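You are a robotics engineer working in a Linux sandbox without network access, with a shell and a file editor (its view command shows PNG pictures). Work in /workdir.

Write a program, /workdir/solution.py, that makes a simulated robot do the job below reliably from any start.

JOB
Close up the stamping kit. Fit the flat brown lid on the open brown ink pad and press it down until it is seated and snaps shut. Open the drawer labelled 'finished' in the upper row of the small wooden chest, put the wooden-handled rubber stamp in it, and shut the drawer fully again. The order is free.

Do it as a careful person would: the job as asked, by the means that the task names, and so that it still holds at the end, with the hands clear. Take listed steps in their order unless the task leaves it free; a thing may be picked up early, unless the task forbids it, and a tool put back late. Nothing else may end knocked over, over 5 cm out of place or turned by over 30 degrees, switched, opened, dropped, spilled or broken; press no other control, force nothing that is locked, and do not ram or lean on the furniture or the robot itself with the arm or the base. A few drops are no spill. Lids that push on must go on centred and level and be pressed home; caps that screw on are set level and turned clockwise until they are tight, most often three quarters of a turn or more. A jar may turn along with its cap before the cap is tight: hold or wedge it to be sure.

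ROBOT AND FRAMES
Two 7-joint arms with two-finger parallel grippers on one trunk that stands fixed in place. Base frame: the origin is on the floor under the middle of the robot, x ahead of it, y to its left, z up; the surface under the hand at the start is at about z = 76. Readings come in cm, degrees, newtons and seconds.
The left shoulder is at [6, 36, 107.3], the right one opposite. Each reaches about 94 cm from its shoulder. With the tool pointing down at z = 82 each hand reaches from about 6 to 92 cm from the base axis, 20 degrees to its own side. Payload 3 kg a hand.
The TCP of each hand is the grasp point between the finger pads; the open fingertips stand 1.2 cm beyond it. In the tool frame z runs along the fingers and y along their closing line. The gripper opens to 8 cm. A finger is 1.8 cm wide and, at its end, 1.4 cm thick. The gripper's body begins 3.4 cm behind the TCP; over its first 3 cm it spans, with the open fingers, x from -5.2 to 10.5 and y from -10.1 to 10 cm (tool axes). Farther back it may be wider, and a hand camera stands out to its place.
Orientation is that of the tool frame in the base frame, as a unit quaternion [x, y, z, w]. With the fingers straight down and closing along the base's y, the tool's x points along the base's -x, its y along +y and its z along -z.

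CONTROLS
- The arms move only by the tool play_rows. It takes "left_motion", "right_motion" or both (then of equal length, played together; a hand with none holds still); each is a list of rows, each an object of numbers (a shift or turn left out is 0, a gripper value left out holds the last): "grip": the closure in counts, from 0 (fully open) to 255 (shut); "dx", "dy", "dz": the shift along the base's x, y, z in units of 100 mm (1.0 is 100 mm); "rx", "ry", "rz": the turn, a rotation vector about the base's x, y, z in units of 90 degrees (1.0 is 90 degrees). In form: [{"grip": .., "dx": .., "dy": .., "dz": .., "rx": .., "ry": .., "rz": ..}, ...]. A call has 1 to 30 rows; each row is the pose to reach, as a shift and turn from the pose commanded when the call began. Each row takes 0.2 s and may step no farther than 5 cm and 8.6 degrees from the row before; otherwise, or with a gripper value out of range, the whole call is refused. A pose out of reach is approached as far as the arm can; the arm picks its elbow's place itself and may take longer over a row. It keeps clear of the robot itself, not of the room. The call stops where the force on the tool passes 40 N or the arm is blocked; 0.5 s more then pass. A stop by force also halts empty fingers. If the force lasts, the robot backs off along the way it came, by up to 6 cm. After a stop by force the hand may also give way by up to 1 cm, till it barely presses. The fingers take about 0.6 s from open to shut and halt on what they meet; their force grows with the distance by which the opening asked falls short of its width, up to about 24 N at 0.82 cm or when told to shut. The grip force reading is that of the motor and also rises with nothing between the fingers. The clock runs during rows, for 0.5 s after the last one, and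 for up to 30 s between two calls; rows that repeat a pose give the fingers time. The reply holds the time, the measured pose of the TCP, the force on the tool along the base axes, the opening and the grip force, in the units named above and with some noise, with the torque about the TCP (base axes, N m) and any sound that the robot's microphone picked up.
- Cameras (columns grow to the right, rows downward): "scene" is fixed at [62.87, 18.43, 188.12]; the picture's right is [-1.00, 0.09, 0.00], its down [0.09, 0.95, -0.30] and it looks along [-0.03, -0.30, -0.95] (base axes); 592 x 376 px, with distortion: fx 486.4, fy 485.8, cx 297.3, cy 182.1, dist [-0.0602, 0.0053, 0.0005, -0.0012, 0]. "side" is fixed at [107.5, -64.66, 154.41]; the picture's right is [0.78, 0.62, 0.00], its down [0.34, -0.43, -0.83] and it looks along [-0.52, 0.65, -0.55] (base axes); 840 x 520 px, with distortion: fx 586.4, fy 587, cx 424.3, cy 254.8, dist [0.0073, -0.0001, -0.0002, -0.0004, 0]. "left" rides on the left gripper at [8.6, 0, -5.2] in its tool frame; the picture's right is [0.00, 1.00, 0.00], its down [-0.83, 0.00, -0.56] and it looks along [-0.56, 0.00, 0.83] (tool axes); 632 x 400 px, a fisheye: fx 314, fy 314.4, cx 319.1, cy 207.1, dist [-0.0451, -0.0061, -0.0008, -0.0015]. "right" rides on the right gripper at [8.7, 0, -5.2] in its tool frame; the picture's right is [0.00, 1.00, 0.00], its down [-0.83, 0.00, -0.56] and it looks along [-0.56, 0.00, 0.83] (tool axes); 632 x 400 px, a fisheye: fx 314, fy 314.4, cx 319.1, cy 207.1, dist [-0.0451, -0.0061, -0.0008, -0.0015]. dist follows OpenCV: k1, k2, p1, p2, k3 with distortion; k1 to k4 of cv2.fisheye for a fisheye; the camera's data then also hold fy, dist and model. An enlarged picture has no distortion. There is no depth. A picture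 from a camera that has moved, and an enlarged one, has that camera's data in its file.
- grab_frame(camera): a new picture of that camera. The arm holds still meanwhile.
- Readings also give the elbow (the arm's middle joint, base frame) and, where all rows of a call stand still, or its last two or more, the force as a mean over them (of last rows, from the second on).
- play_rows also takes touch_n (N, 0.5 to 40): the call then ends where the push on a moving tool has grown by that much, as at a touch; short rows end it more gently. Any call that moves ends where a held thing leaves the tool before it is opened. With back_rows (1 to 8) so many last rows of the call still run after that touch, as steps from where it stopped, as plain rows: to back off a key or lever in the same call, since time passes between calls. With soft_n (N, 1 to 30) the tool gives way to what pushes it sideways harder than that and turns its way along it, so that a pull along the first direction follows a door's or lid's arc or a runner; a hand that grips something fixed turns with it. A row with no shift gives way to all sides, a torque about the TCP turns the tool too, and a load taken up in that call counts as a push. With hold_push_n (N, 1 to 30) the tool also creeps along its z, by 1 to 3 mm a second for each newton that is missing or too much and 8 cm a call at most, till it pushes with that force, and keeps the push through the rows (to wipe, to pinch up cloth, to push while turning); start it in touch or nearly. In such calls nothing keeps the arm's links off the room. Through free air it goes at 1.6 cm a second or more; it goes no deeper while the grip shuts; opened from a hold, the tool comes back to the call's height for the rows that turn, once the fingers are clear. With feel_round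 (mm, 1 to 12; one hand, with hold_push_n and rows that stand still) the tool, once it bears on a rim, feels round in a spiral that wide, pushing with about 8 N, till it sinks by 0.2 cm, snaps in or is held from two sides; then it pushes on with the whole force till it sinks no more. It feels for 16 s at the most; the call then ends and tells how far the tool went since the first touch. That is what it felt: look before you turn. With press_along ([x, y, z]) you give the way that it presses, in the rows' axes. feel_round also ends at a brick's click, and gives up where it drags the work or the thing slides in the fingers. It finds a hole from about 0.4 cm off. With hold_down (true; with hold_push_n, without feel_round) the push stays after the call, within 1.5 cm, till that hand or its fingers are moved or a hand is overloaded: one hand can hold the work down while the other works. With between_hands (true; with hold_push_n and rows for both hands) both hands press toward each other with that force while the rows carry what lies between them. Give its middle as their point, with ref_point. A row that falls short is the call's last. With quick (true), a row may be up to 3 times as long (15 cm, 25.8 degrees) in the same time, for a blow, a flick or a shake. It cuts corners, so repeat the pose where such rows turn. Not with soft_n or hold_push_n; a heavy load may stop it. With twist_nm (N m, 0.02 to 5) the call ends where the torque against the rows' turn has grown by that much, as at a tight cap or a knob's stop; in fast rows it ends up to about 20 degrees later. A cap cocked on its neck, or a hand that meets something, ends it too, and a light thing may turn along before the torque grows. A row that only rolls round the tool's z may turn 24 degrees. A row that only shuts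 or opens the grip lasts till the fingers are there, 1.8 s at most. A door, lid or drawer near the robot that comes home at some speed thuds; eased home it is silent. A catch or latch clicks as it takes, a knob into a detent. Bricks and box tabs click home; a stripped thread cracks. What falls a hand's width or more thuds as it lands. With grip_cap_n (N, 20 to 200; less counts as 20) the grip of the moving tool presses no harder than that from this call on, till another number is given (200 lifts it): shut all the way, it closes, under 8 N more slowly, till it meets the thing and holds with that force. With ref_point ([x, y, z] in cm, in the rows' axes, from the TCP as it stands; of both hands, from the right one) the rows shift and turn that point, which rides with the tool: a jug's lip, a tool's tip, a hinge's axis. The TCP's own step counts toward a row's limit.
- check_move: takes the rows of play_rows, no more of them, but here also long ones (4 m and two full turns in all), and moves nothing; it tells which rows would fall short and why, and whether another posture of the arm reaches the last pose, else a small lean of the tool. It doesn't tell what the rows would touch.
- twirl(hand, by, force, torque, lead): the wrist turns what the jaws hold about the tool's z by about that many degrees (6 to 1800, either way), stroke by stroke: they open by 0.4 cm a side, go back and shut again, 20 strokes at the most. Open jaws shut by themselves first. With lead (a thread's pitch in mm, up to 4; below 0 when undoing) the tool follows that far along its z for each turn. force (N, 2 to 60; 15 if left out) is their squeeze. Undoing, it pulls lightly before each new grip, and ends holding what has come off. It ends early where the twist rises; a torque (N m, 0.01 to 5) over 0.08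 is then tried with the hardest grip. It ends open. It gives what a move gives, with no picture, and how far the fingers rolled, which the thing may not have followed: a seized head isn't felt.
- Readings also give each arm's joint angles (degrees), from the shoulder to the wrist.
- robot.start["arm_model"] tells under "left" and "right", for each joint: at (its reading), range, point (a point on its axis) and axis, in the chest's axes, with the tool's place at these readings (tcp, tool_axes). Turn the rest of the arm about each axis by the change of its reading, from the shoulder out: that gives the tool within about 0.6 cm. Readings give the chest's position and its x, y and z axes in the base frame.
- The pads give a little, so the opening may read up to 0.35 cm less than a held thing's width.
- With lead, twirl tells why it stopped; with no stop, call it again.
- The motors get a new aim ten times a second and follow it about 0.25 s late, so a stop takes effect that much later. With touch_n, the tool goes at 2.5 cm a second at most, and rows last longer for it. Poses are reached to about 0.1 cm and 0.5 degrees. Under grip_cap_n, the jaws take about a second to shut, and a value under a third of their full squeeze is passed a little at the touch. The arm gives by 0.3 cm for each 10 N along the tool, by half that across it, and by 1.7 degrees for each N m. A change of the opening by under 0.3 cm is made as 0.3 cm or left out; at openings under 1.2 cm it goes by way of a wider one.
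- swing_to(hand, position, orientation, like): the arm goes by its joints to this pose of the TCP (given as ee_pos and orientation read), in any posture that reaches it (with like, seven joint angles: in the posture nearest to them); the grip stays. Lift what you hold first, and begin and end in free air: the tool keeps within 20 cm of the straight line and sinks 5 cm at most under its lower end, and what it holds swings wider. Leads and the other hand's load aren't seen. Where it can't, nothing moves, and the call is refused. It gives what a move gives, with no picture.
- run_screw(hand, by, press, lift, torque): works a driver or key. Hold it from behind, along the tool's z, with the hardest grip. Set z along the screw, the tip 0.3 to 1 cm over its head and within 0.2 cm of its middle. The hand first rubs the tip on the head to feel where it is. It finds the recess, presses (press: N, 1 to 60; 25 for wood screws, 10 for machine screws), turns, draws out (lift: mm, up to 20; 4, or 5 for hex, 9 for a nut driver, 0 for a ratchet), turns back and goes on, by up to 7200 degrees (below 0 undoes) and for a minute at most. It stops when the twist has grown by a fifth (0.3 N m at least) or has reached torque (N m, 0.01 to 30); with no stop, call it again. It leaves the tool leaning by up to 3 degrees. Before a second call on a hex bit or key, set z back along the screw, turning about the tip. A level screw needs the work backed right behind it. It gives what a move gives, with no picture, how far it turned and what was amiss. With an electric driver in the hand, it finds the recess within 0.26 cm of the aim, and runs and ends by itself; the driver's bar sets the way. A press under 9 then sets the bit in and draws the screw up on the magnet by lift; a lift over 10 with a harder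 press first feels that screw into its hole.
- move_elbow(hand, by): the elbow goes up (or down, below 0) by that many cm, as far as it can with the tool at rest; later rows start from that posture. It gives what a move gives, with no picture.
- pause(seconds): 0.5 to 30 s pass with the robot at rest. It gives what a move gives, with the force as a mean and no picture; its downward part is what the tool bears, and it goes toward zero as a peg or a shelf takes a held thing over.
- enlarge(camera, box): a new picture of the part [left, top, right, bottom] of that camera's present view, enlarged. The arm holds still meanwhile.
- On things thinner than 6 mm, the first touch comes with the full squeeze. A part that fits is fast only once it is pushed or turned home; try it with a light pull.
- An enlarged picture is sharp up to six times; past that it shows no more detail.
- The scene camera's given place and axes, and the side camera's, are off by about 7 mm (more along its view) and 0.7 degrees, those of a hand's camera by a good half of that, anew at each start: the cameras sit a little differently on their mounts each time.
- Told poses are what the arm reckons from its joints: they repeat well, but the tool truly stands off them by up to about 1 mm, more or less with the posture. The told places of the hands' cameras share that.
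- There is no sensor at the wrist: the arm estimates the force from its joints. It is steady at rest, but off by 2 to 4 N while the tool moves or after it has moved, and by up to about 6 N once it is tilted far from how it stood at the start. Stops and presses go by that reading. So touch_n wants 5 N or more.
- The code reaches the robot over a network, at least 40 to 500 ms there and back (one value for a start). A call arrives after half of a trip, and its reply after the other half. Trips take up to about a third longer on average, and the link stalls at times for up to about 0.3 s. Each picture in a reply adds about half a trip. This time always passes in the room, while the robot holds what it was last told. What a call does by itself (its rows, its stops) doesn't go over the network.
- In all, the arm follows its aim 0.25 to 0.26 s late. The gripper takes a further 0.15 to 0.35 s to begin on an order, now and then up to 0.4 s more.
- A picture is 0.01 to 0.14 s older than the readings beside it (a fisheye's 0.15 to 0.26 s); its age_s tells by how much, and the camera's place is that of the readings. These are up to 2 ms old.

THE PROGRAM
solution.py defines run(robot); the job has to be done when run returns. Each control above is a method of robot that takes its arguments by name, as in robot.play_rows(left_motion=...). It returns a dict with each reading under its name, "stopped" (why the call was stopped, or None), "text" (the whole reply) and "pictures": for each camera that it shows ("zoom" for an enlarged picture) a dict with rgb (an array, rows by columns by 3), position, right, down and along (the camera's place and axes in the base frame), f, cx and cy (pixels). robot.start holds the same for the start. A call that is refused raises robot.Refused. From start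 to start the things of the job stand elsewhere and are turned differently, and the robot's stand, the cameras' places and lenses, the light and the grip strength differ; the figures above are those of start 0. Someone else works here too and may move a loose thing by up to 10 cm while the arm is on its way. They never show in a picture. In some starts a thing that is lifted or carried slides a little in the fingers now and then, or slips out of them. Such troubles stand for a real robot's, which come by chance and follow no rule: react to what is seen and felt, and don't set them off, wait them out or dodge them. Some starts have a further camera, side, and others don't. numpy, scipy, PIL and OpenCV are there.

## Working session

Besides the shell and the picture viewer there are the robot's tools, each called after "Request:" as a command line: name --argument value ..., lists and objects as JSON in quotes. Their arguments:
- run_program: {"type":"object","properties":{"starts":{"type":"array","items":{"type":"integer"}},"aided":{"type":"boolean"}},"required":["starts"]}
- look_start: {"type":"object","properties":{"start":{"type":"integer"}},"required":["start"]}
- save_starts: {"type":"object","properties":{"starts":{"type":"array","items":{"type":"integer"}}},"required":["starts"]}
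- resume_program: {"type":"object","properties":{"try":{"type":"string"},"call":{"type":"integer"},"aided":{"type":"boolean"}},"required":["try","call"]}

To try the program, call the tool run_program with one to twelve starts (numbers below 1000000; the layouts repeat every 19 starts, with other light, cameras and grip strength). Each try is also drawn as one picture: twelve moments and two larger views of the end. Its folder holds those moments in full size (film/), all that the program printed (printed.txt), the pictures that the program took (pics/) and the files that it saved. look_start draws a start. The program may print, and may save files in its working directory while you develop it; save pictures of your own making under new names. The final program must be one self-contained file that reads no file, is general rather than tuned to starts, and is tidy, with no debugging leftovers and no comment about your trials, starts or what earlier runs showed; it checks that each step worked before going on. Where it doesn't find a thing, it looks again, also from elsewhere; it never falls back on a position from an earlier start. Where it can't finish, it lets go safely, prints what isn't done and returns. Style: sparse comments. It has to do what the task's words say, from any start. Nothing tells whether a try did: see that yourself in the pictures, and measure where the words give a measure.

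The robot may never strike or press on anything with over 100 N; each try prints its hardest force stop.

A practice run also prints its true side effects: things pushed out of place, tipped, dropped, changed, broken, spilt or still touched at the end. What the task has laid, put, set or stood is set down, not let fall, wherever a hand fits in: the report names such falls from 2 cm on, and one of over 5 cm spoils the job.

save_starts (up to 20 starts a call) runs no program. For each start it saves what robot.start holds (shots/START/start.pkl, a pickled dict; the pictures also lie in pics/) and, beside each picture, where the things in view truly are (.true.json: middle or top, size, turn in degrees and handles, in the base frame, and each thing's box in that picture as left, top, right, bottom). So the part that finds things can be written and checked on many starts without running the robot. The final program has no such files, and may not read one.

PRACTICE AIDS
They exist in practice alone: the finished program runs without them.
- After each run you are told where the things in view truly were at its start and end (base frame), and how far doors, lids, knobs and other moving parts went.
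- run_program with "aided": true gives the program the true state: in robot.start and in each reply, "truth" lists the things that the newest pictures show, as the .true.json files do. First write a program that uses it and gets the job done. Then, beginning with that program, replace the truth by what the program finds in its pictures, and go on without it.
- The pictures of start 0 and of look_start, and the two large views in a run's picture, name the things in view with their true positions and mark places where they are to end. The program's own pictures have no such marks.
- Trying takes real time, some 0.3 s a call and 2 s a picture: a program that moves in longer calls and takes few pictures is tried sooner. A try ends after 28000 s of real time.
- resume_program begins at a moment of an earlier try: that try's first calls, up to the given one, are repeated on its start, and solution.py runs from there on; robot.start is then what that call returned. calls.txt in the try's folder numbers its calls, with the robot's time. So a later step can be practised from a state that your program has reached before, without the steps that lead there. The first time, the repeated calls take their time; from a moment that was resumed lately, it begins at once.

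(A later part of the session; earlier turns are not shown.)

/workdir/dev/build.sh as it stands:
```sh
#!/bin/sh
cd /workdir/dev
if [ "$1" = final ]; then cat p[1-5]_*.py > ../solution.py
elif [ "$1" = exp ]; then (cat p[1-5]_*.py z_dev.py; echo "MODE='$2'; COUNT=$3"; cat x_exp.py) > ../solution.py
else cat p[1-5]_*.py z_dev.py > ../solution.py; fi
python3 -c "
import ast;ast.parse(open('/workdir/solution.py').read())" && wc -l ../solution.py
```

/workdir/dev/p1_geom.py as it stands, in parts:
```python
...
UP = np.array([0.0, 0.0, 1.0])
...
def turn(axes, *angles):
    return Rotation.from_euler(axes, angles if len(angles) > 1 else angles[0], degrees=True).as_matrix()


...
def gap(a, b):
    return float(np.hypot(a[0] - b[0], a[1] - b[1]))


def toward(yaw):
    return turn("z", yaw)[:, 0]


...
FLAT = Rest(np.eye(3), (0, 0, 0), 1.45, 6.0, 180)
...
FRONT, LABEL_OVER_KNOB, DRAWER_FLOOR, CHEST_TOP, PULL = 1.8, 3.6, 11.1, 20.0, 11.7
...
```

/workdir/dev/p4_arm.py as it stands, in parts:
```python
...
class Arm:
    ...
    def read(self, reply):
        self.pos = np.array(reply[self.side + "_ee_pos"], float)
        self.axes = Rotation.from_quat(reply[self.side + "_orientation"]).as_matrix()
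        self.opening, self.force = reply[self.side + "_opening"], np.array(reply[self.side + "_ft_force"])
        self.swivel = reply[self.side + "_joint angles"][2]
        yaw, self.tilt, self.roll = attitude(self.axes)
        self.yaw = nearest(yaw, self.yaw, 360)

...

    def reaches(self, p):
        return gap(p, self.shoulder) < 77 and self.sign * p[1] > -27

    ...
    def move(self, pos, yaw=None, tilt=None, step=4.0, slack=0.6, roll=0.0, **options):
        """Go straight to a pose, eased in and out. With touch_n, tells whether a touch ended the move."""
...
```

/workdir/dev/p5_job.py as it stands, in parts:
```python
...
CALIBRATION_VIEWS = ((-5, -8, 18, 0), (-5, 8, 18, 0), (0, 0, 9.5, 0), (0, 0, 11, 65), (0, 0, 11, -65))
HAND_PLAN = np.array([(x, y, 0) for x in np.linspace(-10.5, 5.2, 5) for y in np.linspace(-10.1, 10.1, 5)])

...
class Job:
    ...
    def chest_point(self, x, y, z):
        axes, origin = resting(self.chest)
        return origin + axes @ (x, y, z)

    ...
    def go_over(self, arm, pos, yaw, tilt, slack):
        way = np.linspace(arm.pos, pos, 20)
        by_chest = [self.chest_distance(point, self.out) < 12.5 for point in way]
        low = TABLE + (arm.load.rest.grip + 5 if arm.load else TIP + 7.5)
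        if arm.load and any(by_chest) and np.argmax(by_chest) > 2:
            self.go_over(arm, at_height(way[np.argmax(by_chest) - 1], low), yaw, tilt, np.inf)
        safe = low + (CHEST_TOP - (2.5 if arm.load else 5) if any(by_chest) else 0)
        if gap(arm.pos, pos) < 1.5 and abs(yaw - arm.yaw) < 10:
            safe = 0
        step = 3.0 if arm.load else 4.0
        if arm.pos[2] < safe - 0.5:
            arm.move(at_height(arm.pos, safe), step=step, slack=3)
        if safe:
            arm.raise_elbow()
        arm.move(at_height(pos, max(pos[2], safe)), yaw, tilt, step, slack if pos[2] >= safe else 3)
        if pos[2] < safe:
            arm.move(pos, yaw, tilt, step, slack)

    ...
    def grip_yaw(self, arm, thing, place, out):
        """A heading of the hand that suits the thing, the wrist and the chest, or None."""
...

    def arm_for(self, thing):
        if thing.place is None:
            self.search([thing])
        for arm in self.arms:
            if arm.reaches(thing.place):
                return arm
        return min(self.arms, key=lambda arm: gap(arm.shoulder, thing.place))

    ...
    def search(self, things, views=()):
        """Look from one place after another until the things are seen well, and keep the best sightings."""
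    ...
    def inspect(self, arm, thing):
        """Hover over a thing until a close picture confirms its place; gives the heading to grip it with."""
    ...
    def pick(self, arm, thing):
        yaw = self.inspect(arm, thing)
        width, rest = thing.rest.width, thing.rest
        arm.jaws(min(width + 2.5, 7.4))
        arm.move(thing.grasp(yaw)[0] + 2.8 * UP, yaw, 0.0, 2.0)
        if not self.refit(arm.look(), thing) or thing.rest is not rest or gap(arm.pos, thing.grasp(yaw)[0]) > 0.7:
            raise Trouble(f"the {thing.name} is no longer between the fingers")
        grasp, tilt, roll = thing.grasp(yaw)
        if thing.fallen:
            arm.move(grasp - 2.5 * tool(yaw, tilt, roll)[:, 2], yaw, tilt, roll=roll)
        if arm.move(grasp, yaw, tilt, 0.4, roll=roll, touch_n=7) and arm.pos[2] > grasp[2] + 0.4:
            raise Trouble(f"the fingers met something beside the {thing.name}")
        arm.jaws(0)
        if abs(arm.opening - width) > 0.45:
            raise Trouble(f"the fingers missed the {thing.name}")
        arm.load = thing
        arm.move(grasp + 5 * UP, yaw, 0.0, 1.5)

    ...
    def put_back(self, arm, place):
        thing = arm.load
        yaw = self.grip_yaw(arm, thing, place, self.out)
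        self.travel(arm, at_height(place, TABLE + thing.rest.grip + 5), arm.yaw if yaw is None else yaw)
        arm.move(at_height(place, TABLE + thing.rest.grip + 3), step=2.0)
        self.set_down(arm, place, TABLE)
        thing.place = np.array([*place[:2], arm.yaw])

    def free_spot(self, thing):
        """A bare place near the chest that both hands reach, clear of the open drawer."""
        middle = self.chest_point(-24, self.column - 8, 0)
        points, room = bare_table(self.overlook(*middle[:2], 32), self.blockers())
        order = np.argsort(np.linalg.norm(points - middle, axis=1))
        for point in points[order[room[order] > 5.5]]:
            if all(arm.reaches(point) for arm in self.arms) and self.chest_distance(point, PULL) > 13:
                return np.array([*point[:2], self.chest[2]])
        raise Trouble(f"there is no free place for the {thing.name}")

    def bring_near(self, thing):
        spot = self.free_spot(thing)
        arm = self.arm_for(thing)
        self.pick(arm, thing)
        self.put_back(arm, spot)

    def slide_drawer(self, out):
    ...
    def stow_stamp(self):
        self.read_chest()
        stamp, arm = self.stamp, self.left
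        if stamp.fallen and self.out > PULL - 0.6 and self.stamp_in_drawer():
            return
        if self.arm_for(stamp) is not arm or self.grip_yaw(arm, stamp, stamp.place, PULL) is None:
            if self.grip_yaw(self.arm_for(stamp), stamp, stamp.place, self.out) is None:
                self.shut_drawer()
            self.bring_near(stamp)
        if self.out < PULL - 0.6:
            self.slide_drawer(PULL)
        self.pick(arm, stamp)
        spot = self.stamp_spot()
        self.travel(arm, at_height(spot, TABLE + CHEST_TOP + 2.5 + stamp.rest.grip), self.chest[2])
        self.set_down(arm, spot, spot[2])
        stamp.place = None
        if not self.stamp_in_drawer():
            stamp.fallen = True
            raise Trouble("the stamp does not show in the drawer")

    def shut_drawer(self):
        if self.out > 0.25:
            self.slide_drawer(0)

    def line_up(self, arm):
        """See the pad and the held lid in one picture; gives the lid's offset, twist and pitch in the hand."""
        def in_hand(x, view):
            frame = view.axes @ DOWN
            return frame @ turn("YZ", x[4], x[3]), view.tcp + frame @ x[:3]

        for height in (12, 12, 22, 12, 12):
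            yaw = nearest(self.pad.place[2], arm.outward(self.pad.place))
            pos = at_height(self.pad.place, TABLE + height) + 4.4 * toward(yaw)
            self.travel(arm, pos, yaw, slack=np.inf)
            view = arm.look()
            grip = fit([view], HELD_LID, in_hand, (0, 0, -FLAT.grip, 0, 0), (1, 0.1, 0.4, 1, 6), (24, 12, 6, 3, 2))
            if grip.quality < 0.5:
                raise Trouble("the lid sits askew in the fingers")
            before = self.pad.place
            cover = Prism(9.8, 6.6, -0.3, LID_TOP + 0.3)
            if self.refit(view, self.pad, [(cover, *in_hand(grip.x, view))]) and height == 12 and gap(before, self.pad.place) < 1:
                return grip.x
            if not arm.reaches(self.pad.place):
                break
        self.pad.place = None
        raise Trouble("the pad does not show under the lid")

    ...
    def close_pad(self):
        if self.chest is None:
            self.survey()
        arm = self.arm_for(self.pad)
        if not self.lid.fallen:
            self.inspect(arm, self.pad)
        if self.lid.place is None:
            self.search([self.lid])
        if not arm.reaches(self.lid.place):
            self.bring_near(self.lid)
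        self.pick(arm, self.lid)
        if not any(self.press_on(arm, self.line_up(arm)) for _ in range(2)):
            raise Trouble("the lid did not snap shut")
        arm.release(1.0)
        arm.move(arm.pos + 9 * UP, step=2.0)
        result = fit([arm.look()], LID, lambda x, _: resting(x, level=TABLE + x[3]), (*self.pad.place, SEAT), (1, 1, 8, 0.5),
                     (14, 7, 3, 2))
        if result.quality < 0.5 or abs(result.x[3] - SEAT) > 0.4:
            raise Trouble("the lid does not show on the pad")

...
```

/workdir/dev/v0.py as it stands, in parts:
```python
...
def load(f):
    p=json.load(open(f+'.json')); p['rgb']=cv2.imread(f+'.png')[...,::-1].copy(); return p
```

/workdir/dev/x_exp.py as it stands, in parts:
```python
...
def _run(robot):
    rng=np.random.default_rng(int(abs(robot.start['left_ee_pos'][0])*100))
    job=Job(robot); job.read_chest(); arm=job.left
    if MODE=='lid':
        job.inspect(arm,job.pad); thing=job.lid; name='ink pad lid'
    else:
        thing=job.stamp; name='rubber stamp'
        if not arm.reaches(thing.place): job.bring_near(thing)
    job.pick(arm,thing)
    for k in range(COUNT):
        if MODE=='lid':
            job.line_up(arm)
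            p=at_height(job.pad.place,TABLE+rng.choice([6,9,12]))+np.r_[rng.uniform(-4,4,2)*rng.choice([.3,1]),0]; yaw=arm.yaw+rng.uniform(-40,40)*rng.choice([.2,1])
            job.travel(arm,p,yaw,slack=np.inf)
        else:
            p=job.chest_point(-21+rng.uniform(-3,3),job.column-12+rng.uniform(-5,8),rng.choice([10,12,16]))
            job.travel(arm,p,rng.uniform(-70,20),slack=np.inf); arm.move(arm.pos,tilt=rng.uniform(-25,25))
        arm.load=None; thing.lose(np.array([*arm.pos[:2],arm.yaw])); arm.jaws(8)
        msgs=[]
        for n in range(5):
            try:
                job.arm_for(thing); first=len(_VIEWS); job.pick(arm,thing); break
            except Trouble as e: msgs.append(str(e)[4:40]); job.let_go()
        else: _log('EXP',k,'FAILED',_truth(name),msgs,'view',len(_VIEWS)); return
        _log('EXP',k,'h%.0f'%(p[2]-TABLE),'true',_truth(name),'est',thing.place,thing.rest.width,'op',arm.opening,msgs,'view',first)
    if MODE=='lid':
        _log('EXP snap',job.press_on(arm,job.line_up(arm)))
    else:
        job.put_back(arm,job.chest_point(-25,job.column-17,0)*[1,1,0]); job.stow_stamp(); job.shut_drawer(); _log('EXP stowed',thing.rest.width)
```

Request:
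run_program --starts '[0,5,9,12]' --aided true

```text
start 0: the program ran to its end; ended at 162 s after 96 calls; force stops 0; side effects: none; picture: runs/010_start0/film.png
truly, at the start (base frame, cm): dye ink pad middle [50.0, -25.1, 76.6], turned 4.0 degrees; finished drawer middle [90.1, 3.7, 89.1], slid to 0.0 (shut 0.0, open 12.0); rubber stamp middle [50.4, -34.9, 78.9], turned 161.0 degrees
truly, at the end (base frame, cm): dye ink pad middle [50.0, -25.1, 76.6], turned 4.0 degrees; finished drawer middle [90.1, 3.7, 89.1], slid to 0.0 (shut 0.0, open 12.0); rubber stamp middle [50.4, -34.9, 78.9], turned 161.0 degrees; ink pad lid middle [50.9, -27.8, 77.2], turned 19.0 degrees; powder tray middle [77.5, -16.2, 78.3], turned -90.0 degrees; picture bottle cap middle [85.3, -44.2, 76.4], turned -50.0 degrees; small tissue middle [86.5, -48.9, 76.3], its own corners [[82.9, -47.9, 76.2], [84.6, -52.1, 76.2], [90.1, -49.9, 76.2], [88.5, -45.7, 76.2]], 100% lying open
truly, parts that move: finished drawer slides from 0 (shut) to 120 (open) mm: 0 at the start, 0 to 0 on the way, 0 at the end; magnets drawer slides from 0 (shut) to 120 (open) mm: 0 at the start, 0 to 0 on the way, 0 at the end; circles drawer slides from 0 (shut) to 120 (open) mm: 0 at the start, 0 to 0 on the way, 0 at the end; domes drawer slides from 0 (shut) to 120 (open) mm: 0 at the start, 0 to 0 on the way, 0 at the end; rings drawer slides from 0 (shut) to 120 (open) mm: 0 at the start, 0 to 0 on the way, 0 at the end; caps drawer slides from 0 (shut) to 120 (open) mm: 0 at the start, 0 to 0 on the way, 0 at the end

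start 5: the program ran to its end; ended at 264 s after 138 calls; force stops 0; side effects: dye pad/cap is still touched; picture: runs/010_start5/film.png
truly, at the start (base frame, cm): dye ink pad middle [41.0, -7.1, 76.6], turned 75.0 degrees; finished drawer middle [80.1, 8.7, 89.1], slid to 0.0 (shut 0.0, open 12.0); rubber stamp middle [40.5, -20.9, 78.9], turned -90.0 degrees
truly, at the end (base frame, cm): dye ink pad middle [40.5, -7.2, 76.6], turned 76.0 degrees; finished drawer middle [80.1, 8.7, 89.1], slid to 0.0 (shut 0.0, open 12.0); rubber stamp middle [40.5, -20.9, 78.9], turned -90.0 degrees; ink pad lid middle [40.5, -7.2, 77.3], turned -105.0 degrees; powder tray middle [67.5, -11.2, 78.3], turned -90.0 degrees; magnets drawer middle [80.1, 8.7, 79.5], slid to 0.0 (shut 0.0, open 12.0)
truly, parts that move: finished drawer slides from 0 (shut) to 120 (open) mm: 0 at the start, 0 to 0 on the way, 0 at the end; circles drawer slides from 0 (shut) to 120 (open) mm: 0 at the start, 0 to 0 on the way, 0 at the end; rings drawer slides from 0 (shut) to 120 (open) mm: 0 at the start, 0 to 0 on the way, 0 at the end; magnets drawer slides from 0 (shut) to 120 (open) mm: 0 at the start, 0 to 0 on the way, 0 at the end; domes drawer slides from 0 (shut) to 120 (open) mm: 0 at the start, 0 to 0 on the way, 0 at the end; caps drawer slides from 0 (shut) to 120 (open) mm: 0 at the start, 0 to 0 on the way, 0 at the end

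start 9: the program ran to its end; ended at 115 s after 64 calls; force stops 0; side effects: none; picture: runs/010_start9/film.png
truly, at the start (base frame, cm): dye ink pad middle [47.2, -16.4, 76.6], turned 92.0 degrees; finished drawer middle [85.1, 13.7, 89.1], slid to 0.0 (shut 0.0, open 12.0); rubber stamp middle [41.0, -1.1, 78.9], turned 66.0 degrees
truly, at the end (base frame, cm): dye ink pad middle [47.1, -16.4, 76.6], turned 92.0 degrees; finished drawer middle [85.1, 13.7, 89.1], slid to 0.0 (shut 0.0, open 12.0); rubber stamp middle [41.0, -1.1, 78.9], turned 66.0 degrees; ink pad lid middle [50.6, -20.9, 77.3], turned -102.0 degrees; powder tray middle [72.5, -6.2, 78.3], turned -90.0 degrees; picture bottle cap middle [80.3, -34.2, 76.4], turned -50.0 degrees; small tissue middle [81.5, -38.9, 76.3], its own corners [[77.9, -37.9, 76.2], [79.6, -42.1, 76.2], [85.1, -39.9, 76.2], [83.4, -35.7, 76.2]], 100% lying open
truly, parts that move: finished drawer slides from 0 (shut) to 120 (open) mm: 0 at the start, 0 to 0 on the way, 0 at the end; circles drawer slides from 0 (shut) to 120 (open) mm: 0 at the start, 0 to 0 on the way, 0 at the end; magnets drawer slides from 0 (shut) to 120 (open) mm: 0 at the start, 0 to 0 on the way, 0 at the end; domes drawer slides from 0 (shut) to 120 (open) mm: 0 at the start, 0 to 0 on the way, 0 at the end; rings drawer slides from 0 (shut) to 120 (open) mm: 0 at the start, 0 to 0 on the way, 0 at the end; caps drawer slides from 0 (shut) to 120 (open) mm: 0 at the start, 0 to 0 on the way, 0 at the end
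t))
         ~~~~^^^^^^^^^^^
  File "solution.py", line 1134, in _run
    job.line_up(arm)
    ~~~~~~~~~~~^^^^^
  File "solution.py", line 982, in line_up
    self.travel(arm, pos, yaw, slack=np.inf)
    ~~~~~~~~~~~^^^^^^^^^^^^^^^^^^^^^^^^^^^^^
  File "solution.py", line 652, in travel
    self.go_over(arm, np.array(pos, float), yaw, tilt, slack)
    ~~~~~~~~~~~~^^^^^^^^^^^^^^^^^^^^^^^^^^^^^^^^^^^^^^^^^^^^^
  File "solution.py", line 668, in go_over
    arm.move(at_height(pos, max(pos[2], safe)), yaw, tilt, step, slack if pos[2] >= safe else 3)
    ~~~~~~~~^^^^^^^^^^^^^^^^^^^^^^^^^^^^^^^^^^^^^^^^^^^^^^^^^^^^^^^^^^^^^^^^^^^^^^^^^^^^^^^^^^^^
  File "solution.py", line 560, in move
    reply = self.play(rows + rows[-1:], **options)
  File "solution.py", line 544, in play
    raise Trouble(f"the {thing.name} slipped out of the fingers")
<run_path>.Trouble: the lid slipped out of the fingers

start 12: the program ran to its end; ended at 279 s after 155 calls; force stops 0; side effects: dye pad/cap is still touched; picture: runs/010_start12/film.png
truly, at the start (base frame, cm): dye ink pad middle [54.8, -8.1, 76.6], turned -79.0 degrees; finished drawer middle [85.1, 3.7, 89.1], slid to 0.0 (shut 0.0, open 12.0); rubber stamp middle [56.5, -38.0, 78.9], turned 39.0 degrees
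truly, at the end (base frame, cm): dye ink pad middle [54.4, -7.8, 76.6], turned -80.0 degrees; finished drawer middle [85.1, 3.7, 89.1], slid to 0.0 (shut 0.0, open 12.0); rubber stamp middle [56.5, -38.0, 78.9], turned 39.0 degrees; ink pad lid middle [54.4, -7.8, 78.9], turned -80.0 degrees; powder tray middle [72.5, -16.2, 78.3], turned -90.0 degrees; magnets drawer middle [85.1, 3.7, 79.5], slid to 0.0 (shut 0.0, open 12.0); domes drawer middle [85.1, 16.5, 79.5], slid to 0.0 (shut 0.0, open 12.0); circles drawer middle [85.1, 16.5, 89.1], slid to 0.0 (shut 0.0, open 12.0); findings chest middle [87.9, 16.5, 86.0], turned -90.0 degrees; picture bottle cap middle [80.3, -44.2, 76.4], turned -50.0 degrees
truly, parts that move: finished drawer slides from 0 (shut) to 120 (open) mm: 0 at the start, 0 to 0 on the way, 0 at the end; circles drawer slides from 0 (shut) to 120 (open) mm: 0 at the start, 0 to 0 on the way, 0 at the end; rings drawer slides from 0 (shut) to 120 (open) mm: 0 at the start, 0 to 0 on the way, 0 at the end; magnets drawer slides from 0 (shut) to 120 (open) mm: 0 at the start, 0 to 0 on the way, 0 at the end; domes drawer slides from 0 (shut) to 120 (open) mm: 0 at the start, 0 to 0 on the way, 0 at the end; caps drawer slides from 0 (shut) to 120 (open) mm: 0 at the start, 0 to 0 on the way, 0 at the end
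```

```bash
cd /workdir/runs; grep -h "EXP\|PRINT" 010*/log.txt | cut -c1-260
```

```text
EXP 0 FAILED [ 50.9 -27.8  77.2  19.   13. ] ['left arm fell short', 'left arm fell short', 'left arm fell short', 'left arm fell short', 'left arm fell short'] view 27
EXP 0 h9 true [ 51.9 -12.1  81.7 -71.    1. ] est [ 52.02 -11.79 108.68   0.85   3.27 -11.17] 6.0 op 5.95 [] view 15
EXP 1 h6 true [ 57.2  -6.9  82.3 -63.    1. ] est [ 56.72  -6.88 116.8    0.99   0.32  16.09] 6.0 op 6.0 [] view 18
EXP 2 h9 true [ 54.3 -10.6  82.5 -50.    1. ] est [ 54.25 -10.35 129.08   1.14   3.15  -5.78] 6.0 op 6.0 [] view 21
EXP 3 h9 true [ 55.8  -6.2  82.5 -73.    1. ] est [ 55.61  -6.27 107.98   1.1   -3.5    9.86] 6.0 op 6.0 [] view 25
EXP 4 h12 true [ 60.1  -5.2  81.8 -78.    2. ] est [ 59.64  -4.19 100.46   0.96  -1.48   7.53] 6.0 op 5.95 ['lid slipped out of the fingers'] view 31
EXP 5 h6 true [ 58.4  -5.4  82.3 -87.    0. ] est [58.11 -5.42 93.01  0.85 -3.07 11.22] 6.0 op 6.0 [] view 34
EXP 6 h9 true [ 45.7  -8.9  81.5 -82.  179. ] est [45.61 -8.86 98.02 -0.02  0.66  0.08] 6.0 op 6.0 [] view 37
EXP snap False
EXP 0 h12 true [  41.4   -2.6   82.4 -104.     0. ] est [41.52 -2.7  75.9   0.91 -7.57 -6.42] 6.0 op 5.97 [] view 15
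EXP 1 h9 true [  38.8   -8.    82.5 -105.     1. ] est [ 39.17  -7.85  75.     1.08   6.65 -10.83] 6.0 op 6.0 [] view 18
EXP 2 h6 true [ 39.7  -7.7  82.6 -93.    0. ] est [39.95 -7.64 87.14  1.1   3.27 -5.04] 6.0 op 5.97 [] view 21
EXP 3 h9 true [  40.3   -5.6   82.7 -102.     4. ] est [40.51 -6.07 77.06  1.13 -2.08 -7.33] 6.0 op 6.0 [] view 24
EXP 4 h6 true [ 40.   -4.5  82.6 -87.    1. ] est [40.28 -4.52 93.41  1.04 -8.13 -7.37] 6.0 op 5.97 [] view 27
EXP 5 h12 true [  37.7   -7.7   82.6 -106.     0. ] est [ 38.07  -7.66  73.45   0.94   4.55 -11.31] 6.0 op 5.97 [] view 30
EXP 6 h6 true [ 41.6  -9.7  82.5 -93.    0. ] est [41.47 -9.56 86.8   0.96  6.8   8.67] 6.0 op 5.97 [] view 34
EXP snap True
EXP 0 h6 true [ 91.2 -34.8  77.5  59.    0. ] est [ 49.63 -20.61  86.62   0.84   4.37   8.82] 6.0 op 5.99 [] view 15
EXP 1 h9 true [ 91.2 -34.8  77.5  59.    0. ] est [ 52.2  -14.23  86.72   0.7   -1.92  11.66] 6.0 op 5.99 [] view 18
PRINT t))
```

```bash
cd /workdir/runs; tail -22 010_start0/log.txt | head -16 | cut -c1-190; echo; grep -B14 "^PRINT" 010_start9/log.txt | cut -c1-190 | head -16; echo;  grep -B32 "^EXP 4" 010_start12/log.txt | cut -c1-170 | head -18
```

```text
#87 t151 travel<inspect l [ 50.79 -27.79  85.42] yaw 18.5 z [-0. -0.] F [1.1 0.1 1.5] op 7.0 0.2 q [55, 59, 0, 59, 0, 62, 73]   
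#88 grab_frame inspect<pick view 25
      find_fallen_lid sightings<refit 0.79[ 50.79 -28.    15.  ]w6.0 0.1s
      fit refit<inspect [ 50.98 -27.82  19.67   0.56   0.74  13.11] q 1.00 0.0s
      fit refit<inspect [ 50.7  -27.77  18.73   1.07  -3.17  11.39] q 0.81 0.0s
      fit refit<inspect [ 50.69 -27.77  18.73   1.08  -3.19  11.44] q 0.81 0.0s
#89 t153 jaws<pick l [ 50.79 -27.79  85.43] yaw 18.5 z [-0. -0.] F [1.1 0.  1.5] op 7.4 0.0 q [55, 59, 0, 59, 0, 62, 73]   
#90 t155 pick<_run l [ 51.13 -28.1   80.76] yaw 19.5 z [0. 0.] F [0.8 0.3 1.8] op 7.4 0.1 q [55, 65, 0, 55, 0, 60, 74]   
#91 grab_frame pick<_run view 26
      find_fallen_lid sightings<refit 0.73[ 50.73 -27.82  15.  ]w6.0 0.1s
      fit refit<pick [ 50.68 -27.82  19.48   0.74  -0.22   3.51] q 0.77 0.0s
      fit refit<pick [ 50.81 -27.81  19.03   0.85  -1.05  12.57] q 0.88 0.0s
      fit refit<pick [ 50.69 -27.79  18.45   1.02  -2.54  12.14] q 0.87 0.0s
#92 t157 pick<_run l [ 50.99 -28.16  80.72] yaw 19.7 z [-0.04  0.1 ] F [0.4 1.2 1.6] op 7.4 0.1 q [55, 78, 0, 30, -1, 78, 75]   
#93 t158 pick<_run l [ 50.9  -28.    80.56] yaw 19.7 z [-0.04  0.11] F [ 1.8 -0.4  2. ] op 7.4 0.1 q [55, 78, -1, 29, -1, 79, 75] {'touch_n': 7}  
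#94 t159 jaws<let_go l [ 50.88 -28.    80.55] yaw 19.7 z [-0.04  0.11] F [0.8 0.1 2.2] op 7.0 0.1 q [55, 78, -1, 29, -1, 79, 75]   

      fit refit<inspect [ 52.13 -14.18  87.49   0.98   0.98  10.84] q 0.88 0.0s
#57 t102 jaws<pick l [ 52.12 -14.19  85.44] yaw -92.4 z [0.   0.01] F [-1.   1.4  0.5] op 7.39 0.0 q [26, 42, 25, 95, -22, 49, -32]   
#58 t104 pick<_run l [ 52.44 -14.27  81.23] yaw -92.4 z [ 0. -0.] F [-0.4  0.3  1.7] op 7.39 0.0 q [27, 46, 23, 94, -24, 45, -32]   
#59 grab_frame pick<_run view 20
      find_fallen_lid sightings<refit 0.67[ 52.13 -14.19  90.  ]w6.0 0.1s
      fit refit<pick [ 52.21 -14.2   86.69   0.7   -2.15  11.77] q 0.96 0.0s
      fit refit<pick [ 52.2  -14.23  86.72   0.7   -1.92  11.66] q 0.98 0.0s
      fit refit<pick [ 52.16 -14.21  87.51   0.83   0.03  11.35] q 0.90 0.0s
#60 t106 pick<_run l [ 53.03 -14.1   80.51] yaw -93.0 z [-0.21 -0.02] F [-1.   1.   1.4] op 7.39 0.0 q [23, 52, 28, 85, -16, 56, -40]   
#61 t109 pick<_run l [ 52.51 -14.25  78.34] yaw -92.9 z [-0.2  -0.02] F [0.3 0.5 4.7] op 7.39 0.3 q [24, 54, 27, 85, -16, 53, -40] {'touch_n': 7}  
#62 t111 jaws<pick l [ 52.49 -14.24  78.23] yaw -93.0 z [-0.2  -0.02] F [-0.4  0.6  4.5] op 5.99 32.8 q [24, 54, 27, 85, -16, 53, -40]   
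#63 t113 pick<_run l [ 52.44 -14.23  83.  ] yaw -92.4 z [0. 0.] F [ 0.2  0.1 -0.5] op 5.99 33.2 q [27, 44, 24, 94, -23, 47, -32]   
EXP 1 h9 true [ 91.2 -34.8  77.5  59.    0. ] est [ 52.2  -14.23  86.72   0.7   -1.92  11.66] 6.0 op 5.99 [] view 18
#64 t115 travel<line_up l [ 47.3  -20.81  87.97] yaw -87.8 z [0. 0.] F [-0.6  1.7 -0.1] op 0.0 25.0 q [34, 42, 25, 89, -21, 53, -22]  row 7 (left hand): the held thing left the tool; the com
PRINT t))

      fit refit<inspect [59.78 -3.78 99.45  1.89  3.97  4.88] q 0.81 0.0s
#97 t174 jaws<pick l [60.32 -5.04 85.46] yaw -81.4 z [0. 0.] F [3.2 0.5 1.1] op 7.39 0.1 q [17, 41, 23, 95, -21, 48, -32]   
#98 t176 pick<_run l [60.36 -4.44 80.82] yaw -82.5 z [-0. -0.] F [1.3 2.  1.4] op 7.39 0.1 q [17, 45, 22, 96, -22, 44, -33]   
#99 grab_frame pick<_run view 30
      find_fallen_lid sightings<refit 0.71[60.19 -4.56 97.5 ]w6.0 0.1s
      fit refit<pick [60.24 -4.65 97.06  0.43 -2.5   7.19] q 0.88 0.0s
      fit refit<pick [60.31 -4.97 98.12  0.35 -0.34  6.49] q 0.82 0.0s
      fit refit<pick [59.89 -4.09 99.41  1.22  3.69  5.76] q 0.90 0.0s
#100 t179 pick<_run l [60.33 -4.27 81.16] yaw -82.3 z [-0.11  0.05] F [ 1.6 -0.4  0.1] op 7.39 0.0 q [18, 48, 23, 89, -20, 54, -35]   
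#101 t182 pick<_run l [60.08 -4.16 78.62] yaw -81.7 z [-0.11  0.04] F [-0.4  0.7  3.1] op 7.39 0.1 q [18, 50, 22, 89, -20, 51, -35] {'touch_n': 7}  
#102 t184 jaws<pick l [60.07 -4.17 78.62] yaw -81.7 z [-0.11  0.04] F [-0.3  0.7  3.1] op 5.95 21.4 q [18, 50, 22, 89, -20, 51, -35]   
#103 t186 pick<_run l [60.04 -4.16 83.76] yaw -82.9 z [-0. -0.] F [ 3.1 -0.4  0.2] op 0.89 0.1 q [16, 42, 23, 97, -21, 46, -34]  row 7 (left hand): the held thing left th
#104 t188 jaws<let_go l [60.04 -4.17 83.76] yaw -82.9 z [-0.01 -0.  ] F [2.4 1.5 0.3] op 6.99 0.1 q [16, 42, 23, 97, -21, 46, -34]   
#105 t190 let_go<_run l [60.01 -4.16 91.74] yaw -83.0 z [ 0.01 -0.01] F [3.9 1.5 1.5] op 6.99 0.0 q [14, 34, 26, 98, -18, 52, -36]   
#106 t192 jaws<let_go r [ 36.03 -54.06 119.99] yaw -0.0 z [-0.01  0.01] F [0.7 2.2 1.9] op 6.99 0.0 q [-8, -40, -17, 134, -11, 84, -20]   
#107 t193 travel<inspect l [60.02 -4.2  85.42] yaw -82.9 z [-0.    0.01] F [2.2 0.2 2. ] op 6.99 0.1 q [16, 40, 23, 97, -20, 48, -34]   
#108 grab_frame inspect<pick view 31
      find_fallen_lid sightings<refit 0.78[60.04 -4.91 97.5 ]w6.0 0.1s
```

```bash
cd /workdir/dev; cat > ed.py <<'E'
def edit(f,pairs):
    s=open(f).read()
    for a,b in pairs:
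        assert s.count(a)==1,(a,s.count(a)); s=s.replace(a,b)
    open(f,'w').write(s)
E
python3 - <<'E'
from ed import edit
edit('p4_arm.py',[('''    def reaches(self, p):
        return gap(p, self.shoulder) < 77 and''','''    def reaches(self, p, spare=0.0):
        return gap(p, self.shoulder) < 77 - spare and''')])
edit('p5_job.py',[
('''    def arm_for(self, thing):
        if thing.place is None:
            self.search([thing])
        for arm in self.arms:
            if arm.reaches(thing.place):
''','''    def arm_for(self, thing, preferred, spare=0.0):
        if thing.place is None:
            self.search([thing])
        for arm in (preferred, *self.arms):
            if arm.reaches(thing.place, spare):
'''),
('''        thing.place = np.array([*place[:2], arm.yaw])
''','''        thing.place = np.array([*place[:2], arm.yaw])
        thing.fallen = thing.fallen and thing.place is place
'''),
('''        thing.fallen = thing.fallen and thing.place is place
''',''),
('''    def bring_near(self, thing):
        spot = self.free_spot(thing)
        arm = self.arm_for(thing)
        self.pick(arm, thing)
        self.put_back(arm, spot)
''','''    def bring_near(self, arm, thing):
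        spot = self.free_spot(thing)
        self.pick(arm, thing)
        self.put_back(arm, spot)
'''),
('room[order] > 5.5','room[order] > 5.9'),
('middle = self.chest_point(-24, self.column - 8, 0)','middle = self.chest_point(-24, (self.column or 0) - 8, 0)'),
('''        if self.arm_for(stamp) is not arm or self.grip_yaw(arm, stamp, stamp.place, PULL) is None:
            if self.grip_yaw(self.arm_for(stamp), stamp, stamp.place, self.out) is None:
                self.shut_drawer()
            self.bring_near(stamp)
''','''        try:
            fetcher = self.arm_for(stamp, arm)
        except Trouble:
            self.shut_drawer()
            raise
        if fetcher is not arm or self.grip_yaw(arm, stamp, stamp.place, PULL) is None:
            if self.grip_yaw(fetcher, stamp, stamp.place, self.out) is None:
                self.shut_drawer()
            self.bring_near(fetcher, stamp)
'''),
('''        for height in (12, 12, 22, 12, 12):''','''        for height in (low, low, 20, low, low):'''),
('''            return frame @ turn("YZ", x[4], x[3]), view.tcp + frame @ x[:3]

''','''            return frame @ turn("YZ", x[4], x[3]), view.tcp + frame @ x[:3]

        low = FLAT.grip + CARRY
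'''),
("+ 4.4 * toward(yaw)","+ 3.6 * toward(yaw)"),
("height == 12 and","height == low and"),
("arm.load.rest.grip + 5 if","arm.load.rest.grip + CARRY if"),
("arm.move(grasp + 5 * UP, yaw, 0.0, 1.5)","arm.move(grasp + CARRY * UP, yaw, 0.0, 1.5)"),
("thing.rest.grip + 5), arm.yaw if yaw","thing.rest.grip + CARRY), arm.yaw if yaw"),
("HAND_PLAN = ","CARRY = 5.0\nHAND_PLAN = "),
('''        arm = self.arm_for(self.pad)
        if not self.lid.fallen:
            self.inspect(arm, self.pad)
        if self.lid.place is None:
            self.search([self.lid])
        if not arm.reaches(self.lid.place):
            self.bring_near(self.lid)
        self.pick(arm, self.lid)
''','''        arm = self.arm_for(self.pad, self.left, spare=6)
        fetcher = self.arm_for(self.lid, arm)
        if self.lid.fallen or fetcher is not arm:
            self.bring_near(fetcher, self.lid)
            self.lid.fallen = False
        self.inspect(arm, self.pad)
        self.pick(arm, self.lid)
'''),
])
edit('x_exp.py',[("job.bring_near(thing)","job.bring_near(job.right,thing)"),("job.arm_for(thing);","job.arm_for(thing,arm);")])
E
./build.sh exp stamp 6
```

```text
1156 ../solution.py
```

Request:
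run_program --starts '[1,5,9,13,15]' --aided true

```text
start 1: the program ran to its end; ended at 193 s after 100 calls; force stops 0; side effects: stamp was dropped, not set down; rubber stamp was let fall 8 cm into its place; picture: runs/011_start1/film.png
truly, at the start (base frame, cm): dye ink pad middle [49.4, -2.5, 76.6], turned 159.0 degrees; finished drawer middle [90.1, 8.7, 89.1], slid to 0.0 (shut 0.0, open 12.0); rubber stamp middle [65.6, -15.8, 78.9], turned 65.0 degrees
truly, at the end (base frame, cm): dye ink pad middle [48.5, -2.5, 76.6], turned 160.0 degrees; finished drawer middle [90.1, 8.7, 89.1], slid to 0.0 (shut 0.0, open 12.0); rubber stamp middle [55.7, -1.4, 77.7], turned 57.0 degrees; powder tray middle [77.5, -11.2, 78.3], turned -90.0 degrees; ink pad lid middle [65.0, 10.0, 76.5], turned -90.0 degrees; magnets drawer middle [90.1, 8.7, 79.5], slid to 0.0 (shut 0.0, open 12.0); circles drawer middle [90.1, 21.5, 89.1], slid to 0.0 (shut 0.0, open 12.0); domes drawer middle [90.1, 21.5, 79.5], slid to 0.0 (shut 0.0, open 12.0); findings chest middle [92.9, 21.5, 86.0], turned -90.0 degrees; picture bottle cap middle [85.3, -39.2, 76.4], turned -50.0 degrees; picture sheet middle [105.5, -23.7, 76.2], its own corners [[97.8, -10.7, 76.2], [90.3, -24.2, 76.2], [113.1, -36.8, 76.2], [120.6, -23.2, 76.2]], 100% lying open; ink pad lid middle [96.2, -39.8, 77.5], turned 59.0 degrees; small tissue middle [86.5, -43.9, 76.3], its own corners [[82.9, -42.9, 76.2], [84.6, -47.1, 76.2], [90.1, -44.9, 76.2], [88.5, -40.7, 76.2]], 100% lying open; embossing ink pad middle [96.2, -39.8, 76.8], turned 59.0 degrees; rings drawer middle [90.1, 34.3, 89.1], slid to 0.0 (shut 0.0, open 12.0); key ring middle [96.3, 31.8, 87.3], turned -90.0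 degrees
truly, parts that move: finished drawer slides from 0 (shut) to 120 (open) mm: 0 at the start, 0 to 0 on the way, 0 at the end; magnets drawer slides from 0 (shut) to 120 (open) mm: 0 at the start, 0 to 0 on the way, 0 at the end; circles drawer slides from 0 (shut) to 120 (open) mm: 0 at the start, 0 to 0 on the way, 0 at the end; domes drawer slides from 0 (shut) to 120 (open) mm: 0 at the start, 0 to 0 on the way, 0 at the end; rings drawer slides from 0 (shut) to 120 (open) mm: 0 at the start, 0 to 0 on the way, 0 at the end; caps drawer slides from 0 (shut) to 120 (open) mm: 0 at the start, 0 to 0 on the way, 0 at the end

start 5: the program ran to its end; ended at 273 s after 107 calls; force stops 0; side effects: stamp was dropped, not set down; rubber stamp was let fall 10 cm into its place; picture: runs/011_start5/film.png
truly, at the start (base frame, cm): dye ink pad middle [41.0, -7.1, 76.6], turned 75.0 degrees; finished drawer middle [80.1, 8.7, 89.1], slid to 0.0 (shut 0.0, open 12.0); rubber stamp middle [40.5, -20.9, 78.9], turned -90.0 degrees
truly, at the end (base frame, cm): dye ink pad middle [41.0, -7.1, 76.6], turned 75.0 degrees; finished drawer middle [80.1, 8.7, 89.1], slid to 0.0 (shut 0.0, open 12.0); rubber stamp middle [44.4, 0.9, 78.9], turned -162.0 degrees; ink pad lid middle [55.0, 10.0, 76.5], turned -90.0 degrees; powder tray middle [67.5, -11.2, 78.3], turned -90.0 degrees; magnets drawer middle [80.1, 8.7, 79.5], slid to 0.0 (shut 0.0, open 12.0); circles drawer middle [80.1, 21.5, 89.1], slid to 0.0 (shut 0.0, open 12.0); domes drawer middle [80.1, 21.5, 79.5], slid to 0.0 (shut 0.0, open 12.0)
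truly, parts that move: finished drawer slides from 0 (shut) to 120 (open) mm: 0 at the start, 0 to 0 on the way, 0 at the end; circles drawer slides from 0 (shut) to 120 (open) mm: 0 at the start, 0 to 0 on the way, 0 at the end; rings drawer slides from 0 (shut) to 120 (open) mm: 0 at the start, 0 to 0 on the way, 0 at the end; magnets drawer slides from 0 (shut) to 120 (open) mm: 0 at the start, 0 to 0 on the way, 0 at the end; domes drawer slides from 0 (shut) to 120 (open) mm: 0 at the start, 0 to 0 on the way, 0 at the end; caps drawer slides from 0 (shut) to 120 (open) mm: 0 at the start, 0 to 0 on the way, 0 at the end

start 9: the program ran to its end; ended at 278 s after 127 calls; force stops 0; side effects: stamp was dropped, not set down; rubber stamp was let fall 6 cm into its place; picture: runs/011_start9/film.png
truly, at the start (base frame, cm): dye ink pad middle [47.2, -16.4, 76.6], turned 92.0 degrees; finished drawer middle [85.1, 13.7, 89.1], slid to 0.0 (shut 0.0, open 12.0); rubber stamp middle [41.0, -1.1, 78.9], turned 66.0 degrees
truly, at the end (base frame, cm): dye ink pad middle [47.2, -16.4, 76.6], turned 92.0 degrees; finished drawer middle [85.1, 13.7, 89.1], slid to 0.0 (shut 0.0, open 12.0); rubber stamp middle [60.4, -11.9, 77.7], turned -110.0 degrees; ink pad lid middle [60.4, 16.4, 76.5], turned -84.0 degrees
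truly, parts that move: finished drawer slides from 0 (shut) to 120 (open) mm: 0 at the start, 0 to 0 on the way, 0 at the end; circles drawer slides from 0 (shut) to 120 (open) mm: 0 at the start, 0 to 0 on the way, 0 at the end; magnets drawer slides from 0 (shut) to 120 (open) mm: 0 at the start, 0 to 0 on the way, 0 at the end; domes drawer slides from 0 (shut) to 120 (open) mm: 0 at the start, 0 to 0 on the way, 0 at the end; rings drawer slides from 0 (shut) to 120 (open) mm: 0 at the start, 0 to 0 on the way, 0 at the end; caps drawer slides from 0 (shut) to 120 (open) mm: 0 at the start, 0 to 0 on the way, 0 at the end

start 13: the program ran to its end; ended at 103 s after 54 calls; force stops 0; side effects: stamp was dropped, not set down; rubber stamp was let fall 6 cm into its place; picture: runs/011_start13/film.png
truly, at the start (base frame, cm): dye ink pad middle [46.1, 6.3, 76.6], turned 170.0 degrees; finished drawer middle [85.1, 8.7, 89.1], slid to 0.0 (shut 0.0, open 12.0); rubber stamp middle [53.2, -20.5, 78.9], turned -171.0 degrees
truly, at the end (base frame, cm): dye ink pad middle [46.1, 6.3, 76.6], turned 170.0 degrees; finished drawer middle [85.1, 8.7, 89.1], slid to 0.0 (shut 0.0, open 12.0); rubber stamp middle [62.9, -7.0, 77.9], turned 168.0 degrees; powder tray middle [72.6, -11.2, 78.3], turned -90.0 degrees; ink pad lid middle [60.0, 10.0, 76.5], turned -90.0 degrees; magnets drawer middle [85.1, 8.7, 79.5], slid to 0.0 (shut 0.0, open 12.0); circles drawer middle [85.1, 21.5, 89.1], slid to 0.0 (shut 0.0, open 12.0); domes drawer middle [85.1, 21.5, 79.5], slid to 0.0 (shut 0.0, open 12.0); findings chest middle [87.9, 21.5, 86.0], turned -90.0 degrees; picture bottle cap middle [80.3, -39.2, 76.4], turned -50.0 degrees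; picture sheet middle [100.5, -23.7, 76.2], its own corners [[92.8, -10.7, 76.2], [85.3, -24.3, 76.2], [108.1, -36.8, 76.2], [115.6, -23.2, 76.2]], 100% lying open; small tissue middle [81.5, -43.9, 76.3], its own corners [[77.9, -42.9, 76.2], [79.6, -47.1, 76.2], [85.1, -44.9, 76.2], [83.4, -40.7, 76.2]], 100% lying open
truly, parts that move: finished drawer slides from 0 (shut) to 120 (open) mm: 0 at the start, 0 to 0 on the way, 0 at the end; circles drawer slides from 0 (shut) to 120 (open) mm: 0 at the start, 0 to 0 on the way, 0 at the end; magnets drawer slides from 0 (shut) to 120 (open) mm: 0 at the start, 0 to 0 on the way, 0 at the end; domes drawer slides from 0 (shut) to 120 (open) mm: 0 at the start, 0 to 0 on the way, 0 at the end; rings drawer slides from 0 (shut) to 120 (open) mm: 0 at the start, 0 to 0 on the way, 0 at the end; caps drawer slides from 0 (shut) to 120 (open) mm: 0 at the start, 0 to 0 on the way, 0 at the end

start 15: the program ran to its end; ended at 97 s after 51 calls; force stops 0; side effects: rubber stamp was let fall 3 cm into its place; picture: runs/011_start15/film.png
truly, at the start (base frame, cm): dye ink pad middle [47.1, -8.1, 76.6], turned 26.0 degrees; finished drawer middle [80.1, 3.7, 89.1], slid to 0.0 (shut 0.0, open 12.0); rubber stamp middle [46.9, -21.1, 78.9], turned -87.0 degrees
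truly, at the end (base frame, cm): dye ink pad middle [47.1, -8.0, 76.6], turned 27.0 degrees; finished drawer middle [80.1, 3.7, 89.1], slid to 0.0 (shut 0.0, open 12.0); rubber stamp middle [50.4, -11.2, 79.7], turned -104.0 degrees; powder tray middle [67.5, -16.2, 78.3], turned -90.0 degrees; ink pad lid middle [55.0, 5.0, 76.5], turned -90.0 degrees; magnets drawer middle [80.1, 3.7, 79.5], slid to 0.0 (shut 0.0, open 12.0); circles drawer middle [80.1, 16.5, 89.1], slid to 0.0 (shut 0.0, open 12.0)
truly, parts that move: finished drawer slides from 0 (shut) to 120 (open) mm: 0 at the start, 0 to 0 on the way, 0 at the end; circles drawer slides from 0 (shut) to 120 (open) mm: 0 at the start, 0 to 0 on the way, 0 at the end; rings drawer slides from 0 (shut) to 120 (open) mm: 0 at the start, 0 to 0 on the way, 0 at the end; magnets drawer slides from 0 (shut) to 120 (open) mm: 0 at the start, 0 to 0 on the way, 0 at the end; domes drawer slides from 0 (shut) to 120 (open) mm: 0 at the start, 0 to 0 on the way, 0 at the end; caps drawer slides from 0 (shut) to 120 (open) mm: 0 at the start, 0 to 0 on the way, 0 at the end
```

```bash
cd /workdir/runs; grep -h "EXP\|PRINT\|Trouble" 011*/log.txt | cut -c1-260
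```

```text
EXP 0 h12 true [68.  -4.2 82.7 67.  90. ] est [ 67.04  -3.72 337.14] 5.0 op 4.94 [] view 21
EXP 1 FAILED [55.7 -1.4 77.7 57.  90. ] ["stamp is out of the left hand's way", "stamp is out of the left hand's way", "stamp is out of the left hand's way", "stamp is out of the left hand's way", "stamp is out of the left hand's way"] view 28
EXP 0 FAILED [ 62.9  -7.   77.9 168.   91. ] ['stamp is no longer between the finge', "stamp is out of the left hand's way", "stamp is out of the left hand's way", "stamp is out of the left hand's way", "stamp is out of the left hand's way"] view 16
EXP 0 FAILED [  50.4  -11.2   79.7 -104.    20. ] ['stamp was not where it had been seen', "stamp is out of the left hand's way", "stamp is out of the left hand's way", "stamp is out of the left hand's way", "stamp is out of the left hand's way"] view 15
EXP 0 h12 true [ 54.4  -1.2  82.7 -92.   90. ] est [53.25 -1.08 -2.07] 5.0 op 4.92 [] view 13
EXP 1 FAILED [  44.4    0.9   78.9 -162.     0. ] ['stamp is no longer between the finge', 'stamp is no longer between the finge', 'stamp is no longer between the finge', 'stamp was not where it had been seen', 'stamp is no longer between the finge'] view 33
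EXP 0 h10 true [58.   6.3 83.9 50.   1. ] est [ 57.83   6.47 139.39] 2.45 op 2.24 [] view 13
EXP 1 h10 true [  52.3    6.7   83.4 -136.    90. ] est [ 53.4    6.53 170.7 ] 3.5 op 3.42 [] view 15
EXP 2 h10 true [ 60.5   1.5  83.9 -55.    0. ] est [60.26  1.4  35.39] 2.45 op 2.24 [] view 18
EXP 3 h10 true [  51.6    8.9   82.8 -110.    90. ] est [ 52.59   8.57 159.54] 5.0 op 4.93 [] view 21
EXP 4 FAILED [  60.4  -11.9   77.7 -110.    90. ] ['stamp does not keep still', 'stamp is no longer between the finge', 'stamp was not where it had been seen', 'left arm fell short', 'left arm fell short'] view 34
```

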